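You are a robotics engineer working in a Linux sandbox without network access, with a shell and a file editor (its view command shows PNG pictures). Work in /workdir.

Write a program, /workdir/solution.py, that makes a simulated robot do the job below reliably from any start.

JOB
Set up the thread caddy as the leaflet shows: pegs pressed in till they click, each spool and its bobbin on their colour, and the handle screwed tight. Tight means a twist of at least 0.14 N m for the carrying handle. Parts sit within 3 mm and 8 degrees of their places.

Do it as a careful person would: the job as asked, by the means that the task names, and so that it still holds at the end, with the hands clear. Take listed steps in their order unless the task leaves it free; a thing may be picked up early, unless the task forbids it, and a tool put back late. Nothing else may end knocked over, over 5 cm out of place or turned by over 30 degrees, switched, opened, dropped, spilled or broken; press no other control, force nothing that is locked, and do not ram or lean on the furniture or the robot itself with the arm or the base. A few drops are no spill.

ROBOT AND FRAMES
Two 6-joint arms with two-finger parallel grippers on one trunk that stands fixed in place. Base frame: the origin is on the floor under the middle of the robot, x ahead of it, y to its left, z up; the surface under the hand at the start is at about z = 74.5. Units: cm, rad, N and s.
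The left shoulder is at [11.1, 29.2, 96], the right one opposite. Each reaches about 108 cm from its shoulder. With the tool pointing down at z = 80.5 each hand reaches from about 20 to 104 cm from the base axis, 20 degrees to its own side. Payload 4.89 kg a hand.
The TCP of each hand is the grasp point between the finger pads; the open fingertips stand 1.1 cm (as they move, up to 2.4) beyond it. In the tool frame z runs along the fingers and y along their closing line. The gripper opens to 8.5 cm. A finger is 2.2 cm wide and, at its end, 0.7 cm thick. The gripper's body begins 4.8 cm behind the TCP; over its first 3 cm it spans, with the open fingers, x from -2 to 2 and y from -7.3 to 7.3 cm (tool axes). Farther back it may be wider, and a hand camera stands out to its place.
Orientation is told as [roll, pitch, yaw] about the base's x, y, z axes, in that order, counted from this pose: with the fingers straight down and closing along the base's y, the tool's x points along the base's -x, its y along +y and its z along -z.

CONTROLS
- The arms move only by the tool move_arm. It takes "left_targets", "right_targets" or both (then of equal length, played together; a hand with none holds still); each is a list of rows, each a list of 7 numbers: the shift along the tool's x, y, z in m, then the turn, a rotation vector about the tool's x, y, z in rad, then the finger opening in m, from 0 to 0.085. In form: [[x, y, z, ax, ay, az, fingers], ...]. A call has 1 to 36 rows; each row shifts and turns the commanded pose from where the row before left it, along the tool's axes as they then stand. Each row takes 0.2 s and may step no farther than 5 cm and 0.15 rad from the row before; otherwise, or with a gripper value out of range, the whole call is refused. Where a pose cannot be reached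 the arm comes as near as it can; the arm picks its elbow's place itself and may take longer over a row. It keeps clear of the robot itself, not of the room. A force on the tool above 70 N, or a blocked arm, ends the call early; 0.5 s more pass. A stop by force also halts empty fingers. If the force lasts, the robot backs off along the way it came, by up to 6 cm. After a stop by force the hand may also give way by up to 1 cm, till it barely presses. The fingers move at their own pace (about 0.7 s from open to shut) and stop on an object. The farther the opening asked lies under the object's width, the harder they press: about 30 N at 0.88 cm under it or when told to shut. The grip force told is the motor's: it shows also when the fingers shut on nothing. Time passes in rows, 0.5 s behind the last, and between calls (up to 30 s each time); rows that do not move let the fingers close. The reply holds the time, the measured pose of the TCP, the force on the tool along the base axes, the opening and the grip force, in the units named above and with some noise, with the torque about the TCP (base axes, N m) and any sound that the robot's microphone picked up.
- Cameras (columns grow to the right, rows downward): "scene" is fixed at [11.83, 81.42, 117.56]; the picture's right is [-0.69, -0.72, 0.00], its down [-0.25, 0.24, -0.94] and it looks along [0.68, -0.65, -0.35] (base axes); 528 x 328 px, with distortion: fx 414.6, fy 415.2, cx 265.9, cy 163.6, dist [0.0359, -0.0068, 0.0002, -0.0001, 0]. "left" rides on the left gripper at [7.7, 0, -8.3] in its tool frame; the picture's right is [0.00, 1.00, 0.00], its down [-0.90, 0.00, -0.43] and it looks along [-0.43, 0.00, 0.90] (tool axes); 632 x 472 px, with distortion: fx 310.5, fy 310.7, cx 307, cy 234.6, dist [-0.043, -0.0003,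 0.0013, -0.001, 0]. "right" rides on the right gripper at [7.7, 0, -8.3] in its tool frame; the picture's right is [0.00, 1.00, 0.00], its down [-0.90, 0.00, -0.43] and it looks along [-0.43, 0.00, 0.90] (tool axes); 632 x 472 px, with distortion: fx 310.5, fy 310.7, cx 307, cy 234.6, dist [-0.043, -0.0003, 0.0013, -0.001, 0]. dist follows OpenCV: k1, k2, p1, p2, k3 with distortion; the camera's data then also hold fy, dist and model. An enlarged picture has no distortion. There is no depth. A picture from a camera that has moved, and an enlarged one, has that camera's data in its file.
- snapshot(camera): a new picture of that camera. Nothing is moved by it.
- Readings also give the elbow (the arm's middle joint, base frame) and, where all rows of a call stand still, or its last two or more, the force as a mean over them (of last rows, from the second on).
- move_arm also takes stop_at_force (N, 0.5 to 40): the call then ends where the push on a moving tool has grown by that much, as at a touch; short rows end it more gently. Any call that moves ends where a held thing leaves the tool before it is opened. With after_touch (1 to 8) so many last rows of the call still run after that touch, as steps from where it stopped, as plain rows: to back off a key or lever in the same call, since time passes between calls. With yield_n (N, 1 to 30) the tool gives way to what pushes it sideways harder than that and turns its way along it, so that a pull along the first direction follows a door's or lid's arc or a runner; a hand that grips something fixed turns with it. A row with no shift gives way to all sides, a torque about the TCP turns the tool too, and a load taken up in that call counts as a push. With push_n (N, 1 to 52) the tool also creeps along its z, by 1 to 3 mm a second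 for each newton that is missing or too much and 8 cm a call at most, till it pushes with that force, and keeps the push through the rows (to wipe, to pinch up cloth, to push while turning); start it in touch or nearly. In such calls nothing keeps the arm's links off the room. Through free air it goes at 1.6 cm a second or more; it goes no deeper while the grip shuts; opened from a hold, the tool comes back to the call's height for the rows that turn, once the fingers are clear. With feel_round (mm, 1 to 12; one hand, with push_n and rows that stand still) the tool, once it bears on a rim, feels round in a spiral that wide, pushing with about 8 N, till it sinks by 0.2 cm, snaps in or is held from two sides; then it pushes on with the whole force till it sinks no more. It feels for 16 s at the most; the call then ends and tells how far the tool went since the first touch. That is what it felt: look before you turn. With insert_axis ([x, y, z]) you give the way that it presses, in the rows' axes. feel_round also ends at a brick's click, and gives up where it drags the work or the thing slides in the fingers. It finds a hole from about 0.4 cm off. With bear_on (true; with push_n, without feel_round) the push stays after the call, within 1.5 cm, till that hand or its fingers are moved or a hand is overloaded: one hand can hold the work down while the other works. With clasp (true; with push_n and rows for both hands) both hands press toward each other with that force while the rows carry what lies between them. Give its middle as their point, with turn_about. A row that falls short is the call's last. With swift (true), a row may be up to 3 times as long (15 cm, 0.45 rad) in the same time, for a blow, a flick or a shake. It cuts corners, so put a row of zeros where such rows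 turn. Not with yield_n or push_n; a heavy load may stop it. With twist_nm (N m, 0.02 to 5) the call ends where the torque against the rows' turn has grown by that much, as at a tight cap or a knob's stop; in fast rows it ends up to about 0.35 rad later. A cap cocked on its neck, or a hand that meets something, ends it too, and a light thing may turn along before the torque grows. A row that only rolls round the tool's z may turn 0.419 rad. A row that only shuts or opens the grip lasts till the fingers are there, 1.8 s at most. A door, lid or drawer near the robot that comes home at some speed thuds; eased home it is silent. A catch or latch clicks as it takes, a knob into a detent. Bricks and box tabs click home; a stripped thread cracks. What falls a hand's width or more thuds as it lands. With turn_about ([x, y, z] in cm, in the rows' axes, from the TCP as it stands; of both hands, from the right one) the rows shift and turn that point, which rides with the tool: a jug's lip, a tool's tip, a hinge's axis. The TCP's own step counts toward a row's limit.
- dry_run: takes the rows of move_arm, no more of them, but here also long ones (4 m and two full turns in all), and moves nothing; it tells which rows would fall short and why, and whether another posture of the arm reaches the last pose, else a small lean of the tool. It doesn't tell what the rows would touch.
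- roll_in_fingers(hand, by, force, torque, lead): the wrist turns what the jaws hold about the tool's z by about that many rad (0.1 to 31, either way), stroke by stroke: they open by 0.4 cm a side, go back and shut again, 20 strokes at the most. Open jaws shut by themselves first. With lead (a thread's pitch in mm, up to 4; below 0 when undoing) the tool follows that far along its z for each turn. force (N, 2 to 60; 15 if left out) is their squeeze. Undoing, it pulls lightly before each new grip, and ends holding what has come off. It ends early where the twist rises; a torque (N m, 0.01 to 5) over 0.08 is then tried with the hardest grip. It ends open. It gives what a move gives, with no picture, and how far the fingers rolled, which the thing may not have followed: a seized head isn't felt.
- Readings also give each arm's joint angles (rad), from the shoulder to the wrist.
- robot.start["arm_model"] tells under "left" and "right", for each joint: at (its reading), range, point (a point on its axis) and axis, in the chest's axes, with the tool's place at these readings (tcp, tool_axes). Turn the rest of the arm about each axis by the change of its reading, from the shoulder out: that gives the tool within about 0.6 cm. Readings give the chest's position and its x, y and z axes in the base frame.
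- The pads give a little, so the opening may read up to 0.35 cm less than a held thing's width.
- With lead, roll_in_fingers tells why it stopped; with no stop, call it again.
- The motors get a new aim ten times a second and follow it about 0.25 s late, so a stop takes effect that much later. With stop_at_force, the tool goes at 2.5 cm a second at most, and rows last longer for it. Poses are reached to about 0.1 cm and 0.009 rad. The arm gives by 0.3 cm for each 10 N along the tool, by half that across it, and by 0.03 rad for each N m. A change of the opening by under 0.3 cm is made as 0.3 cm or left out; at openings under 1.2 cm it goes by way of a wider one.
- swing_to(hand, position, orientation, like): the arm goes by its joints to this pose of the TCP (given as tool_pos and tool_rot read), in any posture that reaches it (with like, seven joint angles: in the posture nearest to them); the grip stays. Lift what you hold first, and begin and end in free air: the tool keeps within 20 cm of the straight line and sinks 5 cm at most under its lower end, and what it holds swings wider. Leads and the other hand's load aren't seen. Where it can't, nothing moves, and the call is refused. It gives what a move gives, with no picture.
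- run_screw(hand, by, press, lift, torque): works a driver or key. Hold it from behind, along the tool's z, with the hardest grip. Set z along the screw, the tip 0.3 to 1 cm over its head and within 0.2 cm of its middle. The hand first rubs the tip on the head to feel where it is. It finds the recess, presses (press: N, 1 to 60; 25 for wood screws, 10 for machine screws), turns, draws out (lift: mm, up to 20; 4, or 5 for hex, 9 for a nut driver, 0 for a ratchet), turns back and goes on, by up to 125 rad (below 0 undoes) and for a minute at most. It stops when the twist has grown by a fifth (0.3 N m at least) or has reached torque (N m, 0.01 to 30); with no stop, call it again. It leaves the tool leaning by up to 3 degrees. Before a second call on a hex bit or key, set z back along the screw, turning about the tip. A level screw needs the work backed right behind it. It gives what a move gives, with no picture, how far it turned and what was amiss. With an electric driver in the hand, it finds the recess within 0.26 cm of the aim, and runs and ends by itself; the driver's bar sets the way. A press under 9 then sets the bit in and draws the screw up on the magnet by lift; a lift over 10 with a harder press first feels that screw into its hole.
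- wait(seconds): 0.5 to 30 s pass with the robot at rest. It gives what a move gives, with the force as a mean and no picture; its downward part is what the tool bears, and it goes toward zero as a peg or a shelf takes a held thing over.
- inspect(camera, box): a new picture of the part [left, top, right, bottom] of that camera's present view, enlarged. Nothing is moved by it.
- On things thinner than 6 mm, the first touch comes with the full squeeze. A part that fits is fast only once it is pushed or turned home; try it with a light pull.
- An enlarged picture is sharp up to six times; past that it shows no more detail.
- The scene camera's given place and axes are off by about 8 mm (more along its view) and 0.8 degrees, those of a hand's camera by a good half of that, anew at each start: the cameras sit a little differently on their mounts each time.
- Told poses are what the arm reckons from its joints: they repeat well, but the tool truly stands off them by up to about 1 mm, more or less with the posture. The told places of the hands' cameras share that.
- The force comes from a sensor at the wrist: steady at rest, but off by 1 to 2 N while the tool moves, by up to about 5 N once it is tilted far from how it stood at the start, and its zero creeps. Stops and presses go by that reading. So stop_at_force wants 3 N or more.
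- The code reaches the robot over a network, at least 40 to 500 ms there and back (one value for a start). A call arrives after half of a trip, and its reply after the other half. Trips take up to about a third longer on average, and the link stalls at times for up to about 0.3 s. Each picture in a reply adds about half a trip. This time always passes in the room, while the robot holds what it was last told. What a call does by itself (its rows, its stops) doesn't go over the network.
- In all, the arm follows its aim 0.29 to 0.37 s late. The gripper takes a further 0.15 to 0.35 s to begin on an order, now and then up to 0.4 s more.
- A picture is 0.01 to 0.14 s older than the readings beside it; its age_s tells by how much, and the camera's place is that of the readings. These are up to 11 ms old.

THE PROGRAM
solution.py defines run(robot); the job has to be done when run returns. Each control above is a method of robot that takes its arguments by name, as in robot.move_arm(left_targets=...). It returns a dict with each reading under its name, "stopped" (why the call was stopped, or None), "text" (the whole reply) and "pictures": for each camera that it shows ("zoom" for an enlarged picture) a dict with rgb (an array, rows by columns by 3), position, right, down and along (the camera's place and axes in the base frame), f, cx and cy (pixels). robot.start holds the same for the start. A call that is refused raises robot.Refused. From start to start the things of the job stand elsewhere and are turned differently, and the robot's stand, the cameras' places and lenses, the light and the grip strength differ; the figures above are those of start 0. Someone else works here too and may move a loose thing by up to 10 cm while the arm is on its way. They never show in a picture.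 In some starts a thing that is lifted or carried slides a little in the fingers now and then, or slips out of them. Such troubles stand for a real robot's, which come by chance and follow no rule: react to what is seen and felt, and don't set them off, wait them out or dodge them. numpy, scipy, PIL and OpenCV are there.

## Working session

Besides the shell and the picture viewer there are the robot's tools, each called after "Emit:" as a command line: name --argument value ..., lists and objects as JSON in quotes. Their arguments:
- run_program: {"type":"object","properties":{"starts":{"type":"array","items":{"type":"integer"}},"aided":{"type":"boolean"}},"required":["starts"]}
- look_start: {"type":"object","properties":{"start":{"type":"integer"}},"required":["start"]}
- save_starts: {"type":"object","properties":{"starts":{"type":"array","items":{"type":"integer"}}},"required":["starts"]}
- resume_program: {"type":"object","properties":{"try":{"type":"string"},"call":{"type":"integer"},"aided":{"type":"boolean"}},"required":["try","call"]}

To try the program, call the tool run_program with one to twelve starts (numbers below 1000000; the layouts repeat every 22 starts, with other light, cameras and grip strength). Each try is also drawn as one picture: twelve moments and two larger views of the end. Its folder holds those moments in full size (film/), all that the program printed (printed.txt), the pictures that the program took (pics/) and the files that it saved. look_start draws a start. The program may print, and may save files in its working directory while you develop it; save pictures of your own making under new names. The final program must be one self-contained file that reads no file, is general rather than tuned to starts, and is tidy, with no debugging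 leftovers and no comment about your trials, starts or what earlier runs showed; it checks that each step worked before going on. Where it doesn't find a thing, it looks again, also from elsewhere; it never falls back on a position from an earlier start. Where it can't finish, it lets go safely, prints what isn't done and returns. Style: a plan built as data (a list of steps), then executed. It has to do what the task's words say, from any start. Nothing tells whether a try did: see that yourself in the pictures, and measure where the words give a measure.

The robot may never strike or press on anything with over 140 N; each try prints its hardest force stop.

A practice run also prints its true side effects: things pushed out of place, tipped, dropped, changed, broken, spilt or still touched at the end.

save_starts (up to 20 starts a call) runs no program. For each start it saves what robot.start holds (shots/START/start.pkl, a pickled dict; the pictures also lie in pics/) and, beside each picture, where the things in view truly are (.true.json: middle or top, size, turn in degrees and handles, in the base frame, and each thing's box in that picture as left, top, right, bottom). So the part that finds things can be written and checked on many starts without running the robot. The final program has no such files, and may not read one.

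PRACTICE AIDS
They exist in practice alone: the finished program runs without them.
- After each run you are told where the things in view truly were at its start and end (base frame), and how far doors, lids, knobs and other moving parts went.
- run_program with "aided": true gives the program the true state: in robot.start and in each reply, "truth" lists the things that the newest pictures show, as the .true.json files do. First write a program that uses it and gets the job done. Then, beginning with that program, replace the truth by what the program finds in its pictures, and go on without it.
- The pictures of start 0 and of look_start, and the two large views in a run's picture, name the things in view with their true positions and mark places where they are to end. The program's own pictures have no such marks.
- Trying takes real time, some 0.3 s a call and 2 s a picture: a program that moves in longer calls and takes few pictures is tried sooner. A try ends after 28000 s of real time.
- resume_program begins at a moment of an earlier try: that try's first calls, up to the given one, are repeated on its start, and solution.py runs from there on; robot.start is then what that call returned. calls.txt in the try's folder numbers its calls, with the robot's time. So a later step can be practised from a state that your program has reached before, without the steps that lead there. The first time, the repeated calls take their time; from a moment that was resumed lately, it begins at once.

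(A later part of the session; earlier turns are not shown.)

```bash
cd /workdir && grep -n "mosaic(" src/*.py; grep -n "^def mosaic" -A16 src/d_ground.py | cut -d- -f2-; grep -n "^def map_ground" -A22 src/d_ground.py | cut -d- -f2-;  grep -n "^def find_rack" -A22 src/d_parts.py | cut -d- -f2-; grep -n "line_up\|refit_load" x_log.py | cut -c1-160; grep -n "def _load" -A2 x_log.py | cut -c1-160
```

```text
src/d_ground.py:76:def mosaic(relief, views, paints, height):
src/d_ground.py:95:    wood, grey = mosaic(relief, views, ("wood", "grey"), MAT_Z)
src/d_parts.py:252:    wood = mosaic(ground, views, ("wood",), MAT_Z + RACK.high[2] - 0.3)[0] > 0.5
76:def mosaic(relief, views, paints, height):
    """How well the views show each paint at each cell, at best; below zero where none frames the cell."""
    points = relief.grid(height)
    best = np.full((len(paints),) + points.shape[:2], -1.0)
    for view in views:
        pixels = view.project(points)
        framed = ((pixels > 2) & (pixels < view.size - 3)).all(-1)
        for layer, paint in zip(best, paints):
            layer[framed] = np.maximum(layer[framed], sample(view.likeness(paint), pixels[framed]))
    return best


def map_ground(caddy, views):
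    """The table with its mat and with the clutter round it, taken to rise from its edges like a heap of cloth.

    What begins right behind the mat is the leaflet, which slopes up on its stand.
    """
88:def map_ground(caddy, views):
    """The table with its mat and with the clutter round it, taken to rise from its edges like a heap of cloth.

    What begins right behind the mat is the leaflet, which slopes up on its stand.
    """
    relief = Relief(caddy)
    xs, ys = np.meshgrid(relief.xs, relief.ys, indexing="ij")
    wood, grey = mosaic(relief, views, ("wood", "grey"), MAT_Z)
    seen, grey = wood >= 0, grey > 0.5
    bare = (wood > 0.3) & ~grey
    limits = []
    for axis, line in enumerate((relief.xs, relief.ys)):
        for side, end in ((-1, CADDY.low[axis]), (1, CADDY.high[axis])):
            border = sum(np.roll(grey, side * k, axis) & np.roll(bare, -side * 2 * k, axis) & ~grey for k in (1, 3))
            limits.append(line[np.argmax(border.sum(1 - axis) * (side * (line - end) > 1))])
    front, back, right, left = limits
    mat = (xs > front) & (xs < back) & (ys > right) & (ys < left)
    near_mat = cv2.dilate(mat.astype(np.uint8), square(7)) > 0
    clutter = (~near_mat & ~bare & (xs > front) & (seen | (xs > back))).astype(np.uint8)
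    cv2.drawContours(clutter, cv2.findContours(clutter, cv2.RETR_EXTERNAL, cv2.CHAIN_APPROX_SIMPLE)[0], -1, 1, -1)
    clutter = cv2.morphologyEx(clutter, cv2.MORPH_OPEN, cv2.getStructuringElement(cv2.MORPH_ELLIPSE, (39, 39)))
    heap = np.minimum(1.0 + 1.1 * relief.CELL * cv2.distanceTransform(clutter, cv2.DIST_L2, 5), 13)
    leaflet = (clutter * (np.abs(xs - back - 4) < 1) * (ys > right) * (ys < left)).max(0, keepdims=True)
250:def find_rack(caddy, views, ground, last_seen=None):
    """The pegs' rack: a bar of wood on the mat beside the caddy. If none shows, it is where it was last seen."""
    wood = mosaic(ground, views, ("wood",), MAT_Z + RACK.high[2] - 0.3)[0] > 0.5
    open_mat = cv2.erode((np.abs(ground.plus([caddy]).widened(1) - MAT_Z) < 0.1).astype(np.uint8), square(19))
    mask = cv2.morphologyEx(cv2.morphologyEx(open_mat * wood, cv2.MORPH_CLOSE, square(5)), cv2.MORPH_OPEN, square(9))
    guesses = [last_seen] if last_seen else []
    for outline in cv2.findContours(mask, cv2.RETR_EXTERNAL, cv2.CHAIN_APPROX_NONE)[0]:
        centre, sides, degrees = cv2.minAreaRect(outline)
        if max(sides) * ground.CELL > 15:
            place = ground.frame.to_base(np.r_[ground.LOW + ground.CELL * np.array(centre[::-1]), 0])
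            yaw = ground.frame.yaw - np.radians(degrees) + (np.pi / 2 if sides[0] < sides[1] else 0)
            guesses += [Body(RACK, place, turn((yaw + off) * Z)) for off in np.arange(-0.15, 0.16, 0.03)]
    best = None, 0.3
    for guess in guesses:
        seeing = [view for view in views if view.frames(guess.points(0.5)).mean() > 0.3]
        best = max(best, slide(guess, seeing, [], disc(5, 0.25), 0.15), key=lambda found: found[1])
    return fit(best[0], views, [], (0.3, 0.3, 0.01, 1e-4, 1e-4, 0.03), step=0.3)[0] if best[0] else last_seen
104:for _n in ('travel', 'go', 'lower', 'refit_load', 'refit_caddy', 'press', 'screw', 'set_down', 'attempt', 'withdraw'): _wrap(Worker, _n)
```

```bash
cd /workdir && ls && diff -r src src_bak6 | head -200 && wc -l src/*.py solution.py && cat x_log.py
```

```text
build.py
cal1.py
cal_left.pkl
cal_right.pkl
case.py
cstat.py
data
dbg.py
dev.py
e1.py
e10.py
e11.py
e12.py
e13.py
e14.py
e15.py
e16.py
e17.py
e18.py
e19.py
e2.py
e3.py
e4.py
e5.py
e6.py
e7.py
e8.py
e9.py
ed.py
fin.py
fin2.py
hfit.py
hfit2.py
hfit2.txt
hg.py
hshape.py
lib0.py
meas.py
mkcal.py
mkres.py
montage.py
montage2.py
o1.txt
o2.txt
ov.py
pics
runs
sh.py
shapefit.py
shapefit2.py
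shapefit3.py
shapefit4.py
sheet.py
shots
sj.py
solution.py
src
src_bak1
src_bak2
src_bak3
src_bak4
src_bak5
src_bak6
start0
sv.py
sweep.py
t1.py
t10.py
t11.py
t12.py
t13.py
t14.py
t15.py
t16.py
t17.py
t18.py
t19.py
t2.py
t20.py
t21.py
t22.py
t23.py
t24.py
t25.py
t26.py
t27.py
t28.py
t29.py
t3.py
t30.py
t31.py
t32.py
t33.py
t34.py
t35.py
t36.py
t37.py
t38.py
t39.py
t4.py
t40.py
t41.py
t42.py
t43.py
t5.py
t6.py
t7.py
t8.py
t9.py
tc.py
td.py
te.py
tf.py
tg.py
th.py
tl.py
tm.py
tp.py
tp2.py
tq.py
tr.py
tr2.py
ts.py
v
x_common.py
x_drop.py
x_force.py
x_h.py
x_handle.py
x_log.py
x_peg.py
x_pos.py
x_res.py
x_set.py
x_shirt.py
x_slide.py
x_slip.py
x_survey.py
diff -r src/c_vision.py src_bak6/c_vision.py
106,107c106
<         pale = burnt[0] & (blue > green / 2)
<         red = np.maximum(red, pale * np.maximum(1.5 * green - 0.5 * blue, 2.5 * blue - 1.5 * green))
---
>         red = np.maximum(red, burnt[0] * np.maximum(1.5 * green - 0.5 * blue, 2.5 * blue - 1.5 * green))
120,126d118
<     @functools.lru_cache(maxsize=24)
<     def could_be(self, paint):
<         """As the likeness, but what is burnt to white passes for any pale paint."""
<         if paint not in ("wood", "pink"):
<             return self.likeness(paint)
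<         return np.maximum(self.likeness(paint), np.float32(0.8) * (self.rgb >= (248, 235, 200)).all(2))
< 
259c251
<             found = sample(view.could_be(paint), view.project(points + shifts[:, None])).mean(1)
---
>             found = sample(view.likeness(paint), view.project(points + shifts[:, None])).mean(1)
diff -r src/h_worker.py src_bak6/h_worker.py
215,219c215,216
<     def refit_load(self, step, floor, felt=False):
<         """Checks in a picture how the hand holds its load, which hangs free above this level. Gives the picture.
< 
<         If the load's lower end has just been felt, a fit that puts it higher is passed over.
<         """
---
>     def refit_load(self, step, floor):
>         """Checks in a picture how the hand holds its load, which hangs free above this level. Gives the picture."""
226,227c223
<         if not felt or body.place[2] < held.place[2] + 0.12:
<             arm.take(body)
---
>         arm.take(body)
317c313
<     def line_up(self, step, felt=False):
---
>     def line_up(self, step):
319c315
<         view = self.refit_load(step, self.scene.seated(step, step.kind.entry + 0.35).place[2], felt)
---
>         view = self.refit_load(step, self.scene.seated(step, step.kind.entry + 0.35).place[2])
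335c331
<         entry, as_taken, on_rim = step.kind.entry - step.proud, arm.load, False
---
>         entry = step.kind.entry - step.proud
346c342
<             goal = self.line_up(step, on_rim).shifted(turn(planned.yaw * Z) @ aside)
---
>             goal = self.line_up(step).shifted(turn(planned.yaw * Z) @ aside)
355,358c351,353
<             on_rim, misjudged = short() > entry - 0.15, short() - np.clip(short(), 0, entry)
<             if abs(misjudged) > 0.12:
<                 level, arm.load = arm.held().place[2] - misjudged, as_taken
<                 arm.take(arm.held().moved((level - arm.held().place[2]) * Z))
---
>             slid = short() - np.clip(short(), 0, entry)
>             if abs(slid) > 0.3:
>                 arm.take(arm.held().moved(-slid * Z))
   240 src/a_geometry.py
   109 src/b_parts.py
   292 src/c_vision.py
    48 src/d_finding.py
   115 src/d_ground.py
   266 src/d_parts.py
   207 src/e_arm.py
   127 src/f_scene.py
   276 src/g_planning.py
   507 src/h_worker.py
    31 src/z_plan.py
  2205 solution.py
  4423 total
# dev-only instrumentation
import pickle, time, traceback, sys
np.set_printoptions(precision=2, suppress=True, linewidth=170)
_L = dict(n=0, truth={}, w=None, step=None, t0=time.time(), views=[], fits=[], clock=0)
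_log = open('log.txt', 'w')
def L(*a): print(f"{_L['clock']:.0f}s", *a, file=_log, flush=True)
def _dump(v): 
    d = {k: x for k, x in v.__dict__.items() if k not in ('of_interest', 'blockers')}; d['rgb'] = cv2.imencode('.jpg', v.rgb, [1, 97])[1]; return d
class _R:
    def __init__(s, r): s.r = r; s.start = r.start; s.Refused = r.Refused
    def __getattr__(s, name):
        f = getattr(s.r, name)
        def g(**k):
            t0 = time.time(); rep = f(**k); T = _L.setdefault('T', {}); T[name[:4]] = T.get(name[:4], 0) + time.time() - t0; _L['n'] += 1; _L['clock'] = rep.get('clock', _L['clock'])
            for t in rep.get('truth') or []: _L['truth'][t['name']] = t
            if name not in ('inspect', 'snapshot'):
                extra = [l for l in rep['text'].splitlines() if not l.startswith(('left', 'right', 'chest', 'clock', 'stopped'))]
                opts = {a[:6]: b for a, b in k.items() if 'targets' not in a and a != 'insert_axis'}
                st = rep['stopped'] or ''
                if 'force on the tool changed' in st: st = 'TOUCH'
                if st or extra or set(opts) - {'stop_a'}:
                    sd = _L['w'].arm.side
                    L('   call', _L['n'], name[:4], opts, 'z', rep[sd + '_tool_pos'][2], 'F', np.array(rep[sd + '_ft_force']).round(1), 'Mz', rep[sd + '_moment'][2], 'gap', rep[sd + '_finger_gap'], st[:150], ' / '.join(extra)[:300])
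            return rep
        return g
def _err(step, body):
    c = [t for n, t in _L['truth'].items() if step.kind.name.split()[0] in n and step.thread in n]
    if not c: return ''
    m = body.to_base([0, 0, body.shape.height / 2]); t = min(c, key=lambda t: np.linalg.norm(m - t['centre']))
    if step.kind.name == 'peg' and np.linalg.norm((m - t['centre'])[:2]) > 2: return ''
    return f"err{m - t['centre']} tilt {np.degrees(tilt_of(head_up(body).axis)):.1f}/{t.get('tilt')}"
def _wrap(cls, name, before=None, after=None):
    f = getattr(cls, name)
    def g(s, *a, **k):
        b = before(s, *a, **k) if before else None
        try: r = f(s, *a, **k)
        except Trouble as e:
            if not hasattr(e, 'told'):
                e.told = 1; L('TROUBLE in', name, 'call', _L['n'], e)
                if _L['views'] and _L['w'].scene and _L['w'].scene.ground: _case('trouble', _L['views'][-2:], _L['w'].scene.loose.get(_L['step']), _L['w'].scene.bodies(but=_L['step']), state=_state(_L['w']))
                if _L['views']: _shot('trouble', _L['views'][-1], [x for x in [_L['w'].arm.load and _L['w'].arm.held(), _L['w'].scene and _L['w'].scene.loose.get(_L['step'])] if x])
            raise
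        if after: after(s, r, b, *a, **k)
        return r
    setattr(cls, name, g)
def _pic(s, v, b, *a, **k):
    v.tag = _L['n']; v.hand = (s.pose.place, s.pose.axes, s.gap); _L['views'].append(v)
    del _L['views'][:-4]
_wrap(Arm, 'picture', None, _pic)
def _shot(name, view, bodies):
    im = view.rgb.copy()
    for b in bodies:
        P, _ = seen_edges(b, view, [o for o in bodies if o is not b], .15)
        for u in view.project(P): cv2.circle(im, (int(round(u[0] * 8)), int(round(u[1] * 8))), 6, (0, 255, 255), -1, cv2.LINE_AA, 3)
    cv2.imwrite(f"{view.tag:04d}_{name}.jpg", im[..., ::-1])
def _b(b): return None if b is None else ([k for k, x in globals().items() if x is b.shape][0], b.place, b.axes, b.colour)
def _case(name, views, body, others, **more):
    pickle.dump(dict(views=[_dump(v) for v in views], body=_b(body), others=[_b(o) for o in others], truth=dict(_L['truth']), step=_L['step'] and PLAN.index(_L['step']), **more), open(f"{views[-1].tag:04d}_{name}.pkl", 'wb'))
def _state(s):
    c = s.scene
    return dict(n=_L['n'], caddy=_b(c.caddy), rack=_b(c.rack), heights=cv2.imencode('.png', np.round((c.ground.heights - TABLE_Z) * 100).astype(np.uint16))[1], limits=c.ground.limits, frame=_b(c.ground.frame), loose={PLAN.index(k): _b(x) for k, x in c.loose.items()}, done=[PLAN.index(k) for k in c.done], arm=s.arm.side,
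                arms=[dict(mount=a.mount, white=a.white, opening=a.opening, pose=(a.pose.place, a.pose.axes), gap=a.gap) for a in s.arms])
def _do(s, step, *a):
    _L['step'] = step; L('==', step.name, f"call {_L['n']} real {time.time() - _L['t0']:.0f}"); pickle.dump(_state(s), open(f"state{PLAN.index(step):02d}.pkl", 'wb'))
_wrap(Worker, 'do', _do)
_wrap(Worker, 'calibrate', None, lambda s, r, b, arm: L('mount', arm.side, arm.mount.round(3), s.scene.caddy.place))
def _look(s, r, b, step, *a):
    r = _L['views'][-2:]
    body = s.scene.loose[step]; L(' look', s.arm.side[0], 'moved', body.middle - b.middle, _err(step, body), f"e {evidence(body, r, s.scene.bodies(but=step)):.2f}")
    for v in r: _shot('look', v, [body])
    _case('look', r, body, s.scene.bodies(but=step), state=_state(s))
_wrap(Worker, 'look', lambda s, step, *a: s.scene.loose[step], _look)
def _there(s, r, b, step, body):
    v, o = _L['views'][-1], s.scene.bodies(but=step); seen, _ = fit(body, [v], o, (0.1, 0.1, 0.05, 0.02, 0.02, 0.02), narrowing(0.2)); L(f' there e {evidence(seen, [v], o):.2f}', seen.middle - body.middle); _case('there', [v], body, o)
_wrap(Worker, 'still_there', None, _there)
def _fetch(s, step, t):
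    p = t.hold.on(t.pick.body); q = t.hold.on(t.put.body)
    L(' pick', f"{t.arm.side[0]}{'' if t.to_seat else '>up' if t.put.body.axis[2] > .9 else '>lie'}[{t.cost:.1f} h{t.hold.cost:.1f} p{t.pick.cost:.1f}/{tilt_of(-p.axes[:, 2]):.1f} q{t.put.cost:.1f}/{tilt_of(-q.axes[:, 2]):.1f}] lean {t.hold.lean:.2f} grip {t.hold.grip.height},{t.hold.grip.reach} at {s.scene.caddy.to_local(t.pick.body.middle).round(1)} ax {(t.pick.body.axis @ s.scene.caddy.axes).round(2)} z {p.place[2]:.2f}")
_wrap(Worker, 'pick_up', _fetch)
_find_held = find_held
def find_held(b, view, others, jaws, slack):
    frame = jaws.axes; _case('load', [view], b, others, frame=frame, slack=slack)
    h, sup = _find_held(b, view, others, jaws, slack)
    L(' load', view.tag, 'shift(tool)', (h.middle - b.middle) @ frame, 'turn', (np.cross(b.axis, h.axis) @ frame).round(3).tolist()[:2], f"sup {sup:.2f}", _err(_L['step'], h)); _shot('load', view, [h])
    return h, sup
_find_caddy_near = find_caddy_near
def find_caddy_near(b, views, others):
    c, sup = _find_caddy_near(b, views, others); p = _L['step'].seat if _L['step'] else np.zeros(3)
    L(' caddy', c.to_base(p) - b.to_base(p), f"yaw {c.yaw - b.yaw:.3f} sup {sup:.2f}"); return c, sup
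_wrap(Worker, 'seat', None, lambda s, r, b, step, t: L(' seated, off', s.arm.held().place - s.scene.seated(step).place))
def _conf(s, r, b, step):
    v = _L['views'][-1]; L(' done', _err(step, s.scene.seated(step))); _shot('done', v, [s.scene.seated(step)])
_wrap(Worker, 'confirm', None, _conf)
def _read(s, r, b, views, *a):
    was, done, t0 = b
    def note(st):
        if r[st] == 0: return 'MISSING'
        body = s.loose[st]; e = _err(st, body); off = e and np.abs(np.array(e[4:e.index(']')].split(), float)).max() > .4
        moved = st in was and np.linalg.norm(body.middle - was[st].middle) > 1
        return f"e{r[st]:.2f} at{s.caddy.to_local(body.middle).round(1)} {e}" if moved or off or st in done else ''
    L('read', len(views), f'pics {time.process_time() - t0:.0f}s', 'REOPENED' * (len(done) > len(s.done)), ' | '.join(f"{st.name} {note(st)}" for st in r if note(st)))
    _case('survey', views, s.caddy, s.bodies()[1:], state=_state(_L['w']), was={PLAN.index(k): _b(x) for k, x in was.items()})
_wrap(Scene, 'read', lambda s, *a: (dict(s.loose), list(s.done), time.process_time()), _read)
for _n in ('travel', 'go', 'lower', 'refit_load', 'refit_caddy', 'press', 'screw', 'set_down', 'attempt', 'withdraw'): _wrap(Worker, _n)
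_wrap(Worker, 'put_aside', lambda s, step: L(' put aside'))
_wrap(Worker, '__init__', lambda s, *a: _L.__setitem__('w', s))
_run = run
def run(robot):
    try: _run(_R(robot))
    except Exception:
        print(traceback.format_exc()[-300:] if not isinstance(sys.exc_info()[1], Trouble) else sys.exc_info()[1]); L(traceback.format_exc())
    w = _L['w']; print('done', len(w.scene.done) if w.scene else None, f"real {time.time() - _L['t0']:.0f} cpu {time.process_time():.0f}"); import resource; L({k: round(x) for k, x in _L['T'].items()}, 'rss', resource.getrusage(0).ru_maxrss // 1024)
```

```bash
cd /workdir && cat src/h_worker.py src/z_plan.py
```

```text
# ---------------------------------------------------------------- doing the work

TRIES = 9
STILL = [np.zeros(6)] * 6
NUDGES = [0.16 * way for way in (0 * X, X, -X, Y, -Y, 2 * X, -2 * X, X + Y, -X - Y, X - Y, Y - X)]
# A change of force in N that stands out from the sensor's drift, and is less than it takes to tip the caddy.
FELT = 2.7
# The handle's thread, and the twists in N m that are aimed at and put up with; the job asks for 0.14.
PITCH, TWIST_AIM, TWIST_LEAST = 0.11, 0.23, 0.17


class Worker:
    """Carries out the steps with whichever arm suits, while the other one waits at its park."""

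    def __init__(self, robot, steps):
        self.robot, self.steps = robot, steps
        self.arms = [Arm(robot, side) for side in ("left", "right")]
        self.arm, self.scene = self.arms[0], None
        self.first_views, self.surveyed_for = [], None

    # Getting about

    def ready_arms(self):
        return sorted(self.arms, key=lambda arm: arm is not self.arm)

    def use(self, arm):
        if arm is not self.arm:
            self.park()
            self.arm = arm

    def park(self):
        self.travel(self.arm.park)

    def go(self, *goals, **options):
        """A move that has to end at its goal. Word of a slip may come late and cut the next move short."""
        arm = self.arm
        reply = arm.move(*goals, **options)
        if "left the tool" in (reply["stopped"] or "") and not arm.load and len(goals) == 1:
            reply = arm.move(*goals, **options)
        if not reply["stopped"] and np.linalg.norm(arm.pose.place - goals[-1].place) > 0.3:
            reply = arm.move(goals[-1], **options)
        if reply["stopped"] or np.linalg.norm(arm.pose.place - goals[-1].place) > 0.8:
            arm.play(STILL)
            raise Trouble(f"a move fell short ({reply['stopped']})")

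    def travel(self, goal, carried=None):
        """Goes up, over and down to the goal, no higher than it takes to keep the hand and a sliding load clear."""
        arm, start = self.arm, self.arm.pose
        relief = self.scene.relief(but=carried) if self.scene and self.scene.ground else None
        gap, slack = (arm.gap, arm.slack()) if arm.load else (max(arm.gap, arm.opening), 0)

        def clear(pose):
            points = [arm.bulk(pose, gap)] + ([arm.held(pose).points(0.5) - slack * Z] if arm.load else [])
            return relief.depth(np.concatenate(points), 1.2) < -0.9 if relief else pose.place[2] > 99

        for level in np.arange(min(start.place[2], goal.place[2]), 116, 1.5):
            ends = [pose.shifted(max(level - pose.place[2], 0) * Z) for pose in (start, goal)]
            way = [arm.drawn_in(pose) for pose in ends[:1] + arm.between(*ends, 3.8, 0.13)]
            if all(clear(pose) for pose in way[::-1]):
                return self.go(*way, goal)
        raise Trouble("no clear way for the arm")

    def lower(self, goal, force=5, pace=0.5):
        """Goes to the goal gently. Tells whether it got there without touching anything."""
        stopped = self.arm.move(goal, pace=pace, stop_at_force=force)["stopped"]
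        if stopped and self.arm.load:
            self.arm.play(STILL[:3])
        return not stopped

    def push(self, force):
        """Presses straight down. Gives the reply."""
        return self.arm.play(STILL, push_n=force, insert_axis=(-Z @ self.arm.pose.axes).tolist())

    def rise(self, height=RISE):
        self.go(self.arm.drawn_in(self.arm.pose.shifted(height * Z)), pace=2)

    # Seeing

    def find_caddy(self):
        """A first, rough place of the caddy, from the start's pictures or from above the table."""
        seen = None
        for arm in self.arms:
            picture = self.robot.start["pictures"][arm.side]
            seen = seen or spot_caddy(View(picture, blockers=[arm.hand()], white=guess_white(picture["rgb"])))
        for self.arm in self.arms:
            self.park()
        for (x, y), arm in zip(((62, 0), (62, 15), (62, -15), (52, 0), (70, -8), (70, 8), (52, -25), (52, 25)),
                               itertools.cycle(self.arms[::-1])):
            if seen:
                break
            self.use(arm)
            self.travel(Pose(np.array([x, y, 108.0]), TOOL_DOWN))
            view = arm.picture()
            view.white = guess_white(view.rgb)
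            seen = spot_caddy(view)
        if not seen:
            raise Trouble("the caddy is not to be seen")
        self.scene = Scene(self.steps, seen)

    def calibrate(self, arm):
        """Learns how an arm's camera sits and what its white is, from views of the caddy."""
        self.use(arm)
        for distance in (15, 17, 20):
            caddy = self.scene.caddy
            target = caddy.to_base([-4, 3 * arm.sign, 3])
            heading = arm.posture(Pose(target, TOOL_DOWN))[3]
            for lean in np.arange(0.05, 0.9, 0.05):
                axes = tool_axes(heading, lean)
                middle = Pose(target - distance * axes[:, 2], axes)
                if arm.reaches(middle, 3):
                    break
            poses = [Pose(middle.place, axes @ turn(roll * Z)) for roll in (1.3, 0, -1.3)]
            poses.append(Pose(middle.place + caddy.axes @ [-5, 9 * arm.sign, 5], tool_axes(caddy.yaw, lean)))
            self.travel(Pose(np.r_[(middle.place - 6 * caddy.axes[:, 0])[:2], 101], poses[0].axes))
            arm.mount, views = np.zeros(6), []
            for pose in poses:
                self.go(pose)
                views.append(arm.picture())
            arm.white = np.median([guess_white(view.rgb) for view in views], 0)
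            for view in views:
                view.white = arm.white
            sightings = [(view, seen) for view, seen in zip(views, map(spot_caddy, views)) if seen]
            if len(sightings) >= 3:
                arm.mount, self.scene.caddy, error = solve_mount(sightings)
                if error < 0.08:
                    return
        raise Trouble(f"the {arm.side} camera can't be set by the caddy")

    def scan(self, swivel=0.0):
        """Pictures of the whole table, each place from two sides, by both arms in turn."""
        frame, views = self.scene.ground.frame if self.scene.ground else self.scene.caddy, []
        for arm in self.ready_arms():
            self.use(arm)
            arm.opening = WIDE_OPEN
            for x, y, aside in ((0, 14, 36), (-18, 14, 36), (-18, 40, 14), (0, 40, 14)):
                target = frame.to_base([x, y * arm.sign, 0])
                poses = [arm.aimed_at(target, frame.yaw + swivel * arm.sign, slant, 40, 0.21)
                         for slant in np.arange(0.45, 1, 0.05)]
                pose = next((pose for pose in poses if arm.reaches(pose)), None)
                if pose:
                    self.travel(pose)
                    views += [arm.picture(target, 40), arm.picture(frame.to_base([x, aside * arm.sign, 0]), 40)]
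        return views

    def survey(self, doubted=None, enough=SEEN):
        """Looks over the table, from other sides too while the evidence for the doubted part, or else any, is not enough."""
        scene, views, placed = self.scene, [], False
        for swivel in (0.0, -1.5, 0.8, -0.8):
            fresh = self.scan(swivel)
            for view in fresh:
                view.compare(self.first_views)
            views += fresh
            self.first_views = self.first_views or fresh
            scene.ground = scene.ground or map_ground(scene.caddy, views)
            fullest = sorted(fresh, key=lambda view: -view.frames(scene.caddy.points(0.5)).mean())[:3]
            placed = placed or self.refit_caddy(fullest, [])
            if not placed:
                continue
            scene.rack = find_rack(scene.caddy, views, scene.ground, scene.rack)
            if all(sureness > enough for step, sureness in scene.read(views, doubted).items() if doubted in (step, None)):
                break
        if not placed:
            raise Lost("the caddy is not to be seen on the mat")
        self.surveyed_for = doubted

    def look(self, step, first=True):
        """Fixes a part's place from two near views, and checks its neighbours in them."""
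        scene, kind, ground = self.scene, step.kind, self.scene.footing()
        was, others, views = scene.loose[step], scene.bodies(but=step), []
        for arm in self.ready_arms():
            poses = viewpoints(arm, was, others, scene.ground, scene.relief())
            if poses:
                break
        else:
            raise Trouble("there is no place to look at it from")
        self.use(arm)
        for pose, width in zip(poses, (28, 16)):
            self.travel(pose)
            views.append(arm.picture(was.middle, width))
            views[-1].focus(was.middle, 4)
        body, sureness = find_near(kind, lookalikes(kind, was), views, others, ground)
        if sureness < SURE - 0.1:
            anew = find_part(kind, step.thread, views, scene.fixtures(), scene.parts(but=step), ground)
            body, sureness = max((body, sureness), anew, key=lambda found: found[1])
        if sureness < SEEN:
            raise Lost("it is not where it was")
        scene.loose[step] = body
        if np.linalg.norm(body.middle - was.middle) > 2 and first:
            return self.look(step, False)
        for other, seen in scene.loose.items() if self.surveyed_for is not step else ():
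            around = scene.bodies(but=other)
            seeing = [view for view in views if view.shows(thinned(seen.points(0.5), 40), around).mean() > 0.8]
            if other is not step and seeing and find_near(other.kind, [seen], seeing, around, ground)[1] < GONE:
                raise Lost(f"the {other.name} is not where it was")

    def still_there(self, step, body):
        """Checks that a part is where the hand is about to take it, unless the view from here has proved to be poor."""
        view, others = self.arm.picture(body.middle, 14), self.scene.bodies(but=step)
        if view.shows(thinned(body.points(0.5), 60), others).mean() > 0.3 and self.arm.mishaps_at(self.arm.pose) < 2:
            seen, support = fit(body, [view], others, (0.1, 0.1, 0.05, 0.02, 0.02, 0.02), narrowing(0.2))
            if support < SURE and evidence(seen, [view], others) < GONE:
                raise Lost("it has been moved")

    def refit_caddy(self, views, others):
        """Fixes the caddy's place anew. Tells whether it shows in these views."""
        seated = [self.scene.seated(step) for step in self.scene.done]
        caddy, support = find_caddy_near(self.scene.caddy, views, others + seated)
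        if support < 0.35:
            return False
        self.scene.caddy = caddy
        return True

    def refit_load(self, step, floor, felt=False):
        """Checks in a picture how the hand holds its load, which hangs free above this level. Gives the picture.

        If the load's lower end has just been felt, a fit that puts it higher is passed over.
        """
        arm, held = self.arm, self.arm.held()
        view = arm.picture(held.to_base([0, 0, step.kind.shape.height / 4]), 18)
        slack = np.clip(held.points(0.5)[:, 2].min() - floor, 0, arm.slack())
        body, support = find_held(held, view, self.scene.bodies(but=step), arm.jaws(), slack)
        if support < 0.3:
            raise Lost("it is not in the fingers as it should be")
        if not felt or body.place[2] < held.place[2] + 0.12:
            arm.take(body)
        return view

    # Handling

    def choose(self, step):
        """Plans a part's next move on fresh pictures by the arm that is to make it. None if it needs none or has none."""
        scene = self.scene
        transfer = not scene.in_place(step) and plan_transfer(scene, step, self.ready_arms(), self.arms)
        for arm in sorted(self.arms, key=lambda arm: arm is not (transfer.arm if transfer else self.arm)):
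            self.use(arm)
            self.look(step)
            if scene.in_place(step):
                return None
            transfer = plan_transfer(scene, step, [arm], self.arms)
            if transfer:
                return transfer
        return None

    def drag(self, step):
        """Draws a part that the fingers can't get round toward open ground, under their shut tips."""
        plan = plan_drag(self.scene, step, self.ready_arms())
        if not plan:
            raise Trouble("there is no way to take it")
        arm, start, shift = plan
        self.use(arm)
        arm.opening = 0
        self.travel(start.shifted(RISE * Z))
        arm.set_fingers(0)
        if not self.lower(start.shifted(0.7 * Z)) or self.lower(start.shifted(-0.6 * Z), 3.5, 0.08):
            raise Lost("the fingertips did not come down on it")
        arm.play(STILL[:3])
        bearing = arm.pose.shifted(-0.1 * Z)
        arm.move(bearing, bearing.shifted(shift), pace=0.25, stop_at_force=10)
        self.scene.loose[step] = self.scene.footing().sunk(self.scene.loose[step].moved(arm.pose.place - bearing.place))
        arm.mishaps.append(start)
        self.rise()
        arm.opening = WIDE_OPEN

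    def pick_up(self, step, transfer):
        """Takes a part. For a shallow grip the fingertips feel for what the part lies on."""
        arm, body, grip = transfer.arm, transfer.pick.body, transfer.hold.grip
        goal = transfer.hold.on(body)
        self.use(arm)
        arm.opening = transfer.pick.opening
        self.travel(goal.shifted(RISE * Z))
        self.still_there(step, body)
        feeling = grip.reach < 0.3 and self.scene.footing().depth(arm.hand(goal).points(0.35)) > -0.4
        if self.lower(goal.shifted(0.5 * feeling * Z)) and feeling and not self.lower(goal.shifted(-0.6 * Z), 3.5, 0.08):
            arm.play(STILL[:3])
            self.rise(fingertip(grip.width) - fingertip(arm.opening))
        if arm.pose.place[2] > goal.place[2] + 0.2:
            raise Lost("the fingers met something on their way")
        self.still_there(step, body)
        arm.set_fingers(grip.width - 0.9)
        if not -0.45 < arm.gap - grip.width < 0.35:
            arm.set_fingers(transfer.pick.opening)
            raise Lost("the fingers did not get it")
        arm.take(body.moved(-((body.middle - arm.pose.place) @ arm.pose.axes[:, 1]) * arm.pose.axes[:, 1]))
        self.rise()

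    def let_go(self, step, opening):
        self.scene.loose[step], self.arm.load = self.arm.held(), None
        self.arm.set_fingers(opening)
        self.rise(max(self.scene.loose[step].points(0.5)[:, 2].max() + 3 - self.arm.pose.place[2], RISE))

    def set_down(self, step, transfer):
        """Puts the load on a free spot."""
        arm, target = self.arm, transfer.put.body
        self.travel(arm.drawn_in(transfer.hold.on(target).shifted((1 + arm.slack()) * Z)), step)
        self.refit_load(step, MAT_Z)
        goal = arm.pose_to_put(target)
        if self.lower(goal.shifted(0.8 * Z)):
            self.lower(goal.shifted(-0.6 * Z), 3.5, 0.12)
        self.let_go(step, transfer.put.opening)

    def put_aside(self, step):
        """Lowers the load onto the mat just as it is held, and lets go."""
        arm, relief = self.arm, self.scene.relief(but=step)
        opening = 2 * step.kind.shape.radius + 2
        for spot in free_spots(relief, [arm.pose.place], 15):
            low = Pose(spot, arm.pose.axes)
            low = low.shifted((relief.depth(arm.bulk(low, opening), 0.6) + 0.2) * Z)
            high = low.shifted((step.kind.shape.size + 1) * Z)
            if low.place[2] < MAT_Z + 4 and arm.reaches(low) and arm.reaches(high):
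                self.travel(high, step)
                self.lower(low, 3.5, 0.2)
                break
        self.let_go(step, opening)

    def line_up(self, step, felt=False):
        """The pose that puts the load on its seat, from a picture of both."""
        view = self.refit_load(step, self.scene.seated(step, step.kind.entry + 0.35).place[2], felt)
        if not self.refit_caddy([view], [self.arm.held()]):
            raise Lost("the caddy is not where it was")
        return self.arm.pose_to_put(self.scene.seated(step, step.proud))

    def sticks(self, height, weight):
        """Lifts a load of this weight off what it has met. If the caddy comes along, both are let down again."""
        self.rise(height)
        stuck = self.arm.burden > weight + FELT
        if stuck:
            self.lower(self.arm.pose.shifted(-(height + 1.5) * Z), 8, 0.12)
        return stuck

    def seat(self, step, transfer):
        """Lowers the load onto its seat. Where it lands on the rim, it is lifted, looked at, and tried a little aside."""
        arm, planned = self.arm, transfer.hold.on(transfer.put.body)
        entry, as_taken, on_rim = step.kind.entry - step.proud, arm.load, False
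        self.travel(arm.drawn_in(planned.shifted((entry + 1 + arm.slack()) * Z)), step)
        weight, goal = arm.burden, self.line_up(step)
        hangs_free = self.lower(goal.shifted((entry + 1) * Z)) and abs(arm.burden - weight) < FELT
        if not hangs_free and self.sticks(1.5, weight):
            return

        def short():
            return arm.pose.place[2] - goal.place[2]

        for aside in NUDGES:
            goal = self.line_up(step, on_rim).shifted(turn(planned.yaw * Z) @ aside)
            past = goal.shifted((min(planned.place[2] - goal.place[2], 0) - 0.5) * Z)
            if self.lower(goal.shifted((entry + 0.4) * Z), 4, 0.25):
                self.lower(past, 7, 0.12)
            for _ in range(2):
                if 0.3 < short() < entry - 0.2:
                    self.lower(past, 8, 0.12)
            if -0.35 < short() < entry - min(0.55, 0.6 * entry):
                return
            on_rim, misjudged = short() > entry - 0.15, short() - np.clip(short(), 0, entry)
            if abs(misjudged) > 0.12:
                level, arm.load = arm.held().place[2] - misjudged, as_taken
                arm.take(arm.held().moved((level - arm.held().place[2]) * Z))
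            if self.sticks(entry + 1 - np.clip(short(), 0, entry), weight):
                return
        raise Trouble("it does not go onto its seat")

    def over(self, step, holds):
        """Turns to the arm that can have the first of these holds on a seated part. Gives the pose for that."""
        around = self.scene.relief(but=step)
        for hold, arm in itertools.product(holds, self.ready_arms()):
            reach = best_reach(arm, hold, spun(self.scene.seated(step)), around, COSTLIEST)
            if reach:
                self.use(arm)
                return hold.on(reach.body)
        raise Trouble("it is out of reach")

    def press(self, step):
        """Presses a peg with the shut fingertips till it clicks, or is felt to be home."""
        shut = Grip(PEG.height, 0, 0, 0)
        pushes = [Hold(PEG.height * Z - fingertip(0) * tool_axes(0, lean)[:, 2], tool_axes(0, lean), lean, shut, 0)
                  for lean in 0.08 * np.arange(7)]
        goal, arm = self.over(step, pushes), self.arm
        arm.opening = 0
        self.travel(goal.shifted(3 * Z))
        arm.set_fingers(0)
        if self.lower(goal.shifted(-0.6 * Z), 5, 0.25):
            raise Lost("it is not in its hole")
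        clicked = any("snap" in self.push(force)["text"] for force in (20, 32, 42, 52))
        if not clicked:
            self.rise(1)
            self.lower(goal.shifted(-0.6 * Z), 4, 0.1)
        proud = arm.pose.place[2] - goal.place[2]
        self.rise(4)
        if not clicked and abs(proud) > 0.22:
            raise Trouble("it does not click in")

    def return_to(self, step):
        """Sets the open fingers round the knob of a handle that is on its stud."""
        goal = self.over(step, [hold for hold in holds(step.kind) if turns_true(hold)])
        self.arm.opening = 2 * step.kind.shape.radius + 1.5
        self.travel(goal.shifted(RISE * Z))
        if not self.lower(goal.shifted(step.proud * Z)):
            raise Lost("the fingers met something on their way")

    def screw(self, step):
        """Runs the handle, which the fingers are at, down its stud until it binds, and tightens it."""
        arm, scene = self.arm, self.scene
        scene.loose[step], arm.load = scene.seated(step, step.proud), None
        square = Pose(np.r_[scene.seated(step).place[:2], arm.pose.place[2]], tool_axes(arm.pose.yaw, 0))
        for turns in range(1, 9):
            reply = arm.read(self.robot.roll_in_fingers(hand=arm.side, by=2 * np.pi, torque=0.12, lead=10 * PITCH))
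            arm.opening = arm.gap
            self.go(square.shifted(-min(turns * PITCH, step.proud) * Z))
            twist = self.tighten() if reply["stopped"] else 0.0
            if twist > TWIST_LEAST:
                print(f"The {step.name} is tight: it bore {twist:.2f} N m.")
                return
        raise Trouble("it does not come tight")

    def tighten(self):
        """Turns on bit by bit with the hardest grip. Gives the twist that was reached, as a mean of readings."""
        arm, start, opening = self.arm, self.arm.pose, self.arm.opening
        free = np.mean([arm.play(STILL[:2])[f"{arm.side}_moment"][2] for _ in range(3)])
        arm.set_fingers(0)
        twists, best = [], 0.0
        while len(twists) < 30 and best < TWIST_AIM:
            arm.play([np.r_[0, 0, 0, 0.02 * Z]] + STILL[:3])
            twists.append(arm.moment[2] - free)
            best = max(best, sum(twists[-5:]) / 5)
        arm.set_fingers(opening)
        self.go(start)
        return best

    def confirm(self, step):
        """Checks by eye that a part has stayed on its seat."""
        scene, seat = self.scene, self.scene.seated(step)
        view, others = self.arm.picture(seat.middle, 16), scene.bodies(but=step)
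        body, _ = fit(seat, [view], others, (0.1, 0.1, 0.1, 0.02, 0.02, 0.001), narrowing(0.2))
        if evidence(body, [view], others) < SEEN or not scene.is_home(step, body):
            self.look(step)
            if not scene.is_home(step, scene.loose[step]):
                raise Trouble("it does not sit right")

    def bring(self, step):
        """Brings a part onto its seat, by way of free spots where need be, and holds on to it.

        Gives the last transfer, or None if the part proves to be in place already.
        """
        for _ in range(6):
            transfer = self.choose(step)
            if self.scene.in_place(step):
                return None
            if not transfer:
                self.drag(step)
                continue
            self.pick_up(step, transfer)
            if transfer.to_seat:
                self.seat(step, transfer)
                return transfer
            self.set_down(step, transfer)
        raise Trouble("it does not come any nearer to its seat")

    def attempt(self, step):
        """Seats a step's part, unless it is there already, and makes it fast."""
        if step not in self.scene.loose:
            raise Lost("it is not to be seen")
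        transfer = self.bring(step)
        if step.finish == "screw":
            if not transfer:
                self.return_to(step)
            self.screw(step)
            self.rise()
        elif transfer:
            self.let_go(step, transfer.put.opening)
        if step.finish == "press":
            self.press(step)
        else:
            self.confirm(step)
        self.scene.finish(step)

    def withdraw(self, step):
        """Gets the hand empty and up off the table."""
        if self.arm.load:
            self.put_aside(step)
        elif self.arm.pose.place[2] < MAT_Z + 16:
            self.rise(MAT_Z + 17 - self.arm.pose.place[2])

    def do(self, step):
        """Carries out a step. After a mishap it looks the table over and goes on from what it finds."""
        for arm in self.arms:
            arm.mishaps.clear()
        for tried in range(TRIES):
            try:
                if tried:
                    self.withdraw(step)
                    self.survey(step, min(SEEN + 0.05 * tried, SURE))
                return self.attempt(step)
            except (Trouble, self.robot.Refused) as trouble:
                print(f"The {step.name}: {trouble}.")
                self.arm.mishaps.append(self.arm.pose)
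        self.withdraw(step)
        raise Trouble(f"gave up on the {step.name}")

    def prepare(self):
        self.find_caddy()
        for arm in self.arms[::-1]:
            self.calibrate(arm)
        self.survey()

    def undone(self):
        return [step for step in self.steps if not (self.scene and step in self.scene.done)]


# ---------------------------------------------------------------- the leaflet's steps

PLAN = (
    [Step(KINDS["peg"], colour, hole - KINDS["peg"].entry * Z, "press", 0.49) for colour, hole in HOLES.items()]
    + [Step(KINDS["spool"], colour, hole) for colour, hole in HOLES.items()]
    + [Step(KINDS["bobbin"], colour, hole + SPOOL.height * Z) for colour, hole in HOLES.items()]
    + [Step(KINDS["pincushion"], "", BIG_RING), Step(KINDS["thimble"], "", POST),
       Step(KINDS["tape measure"], "", SMALL_RING), Step(KINDS["handle"], "", STUD, "screw", 0.5)]
)


def run(robot):
    worker = Worker(robot, PLAN)
    try:
        worker.prepare()
        for _ in range(3):
            for step in worker.undone():
                worker.do(step)
            worker.survey()
            if not worker.undone():
                break
    except (Trouble, robot.Refused) as trouble:
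        print(f"Stopping: {trouble}.")
    try:
        worker.park()
    except (Trouble, robot.Refused) as trouble:
        print(f"The hand could not be parked: {trouble}.")
    undone = [step.name for step in worker.undone()]
    print(f"Not done: {', '.join(undone)}." if undone else "The caddy is set up.")
```

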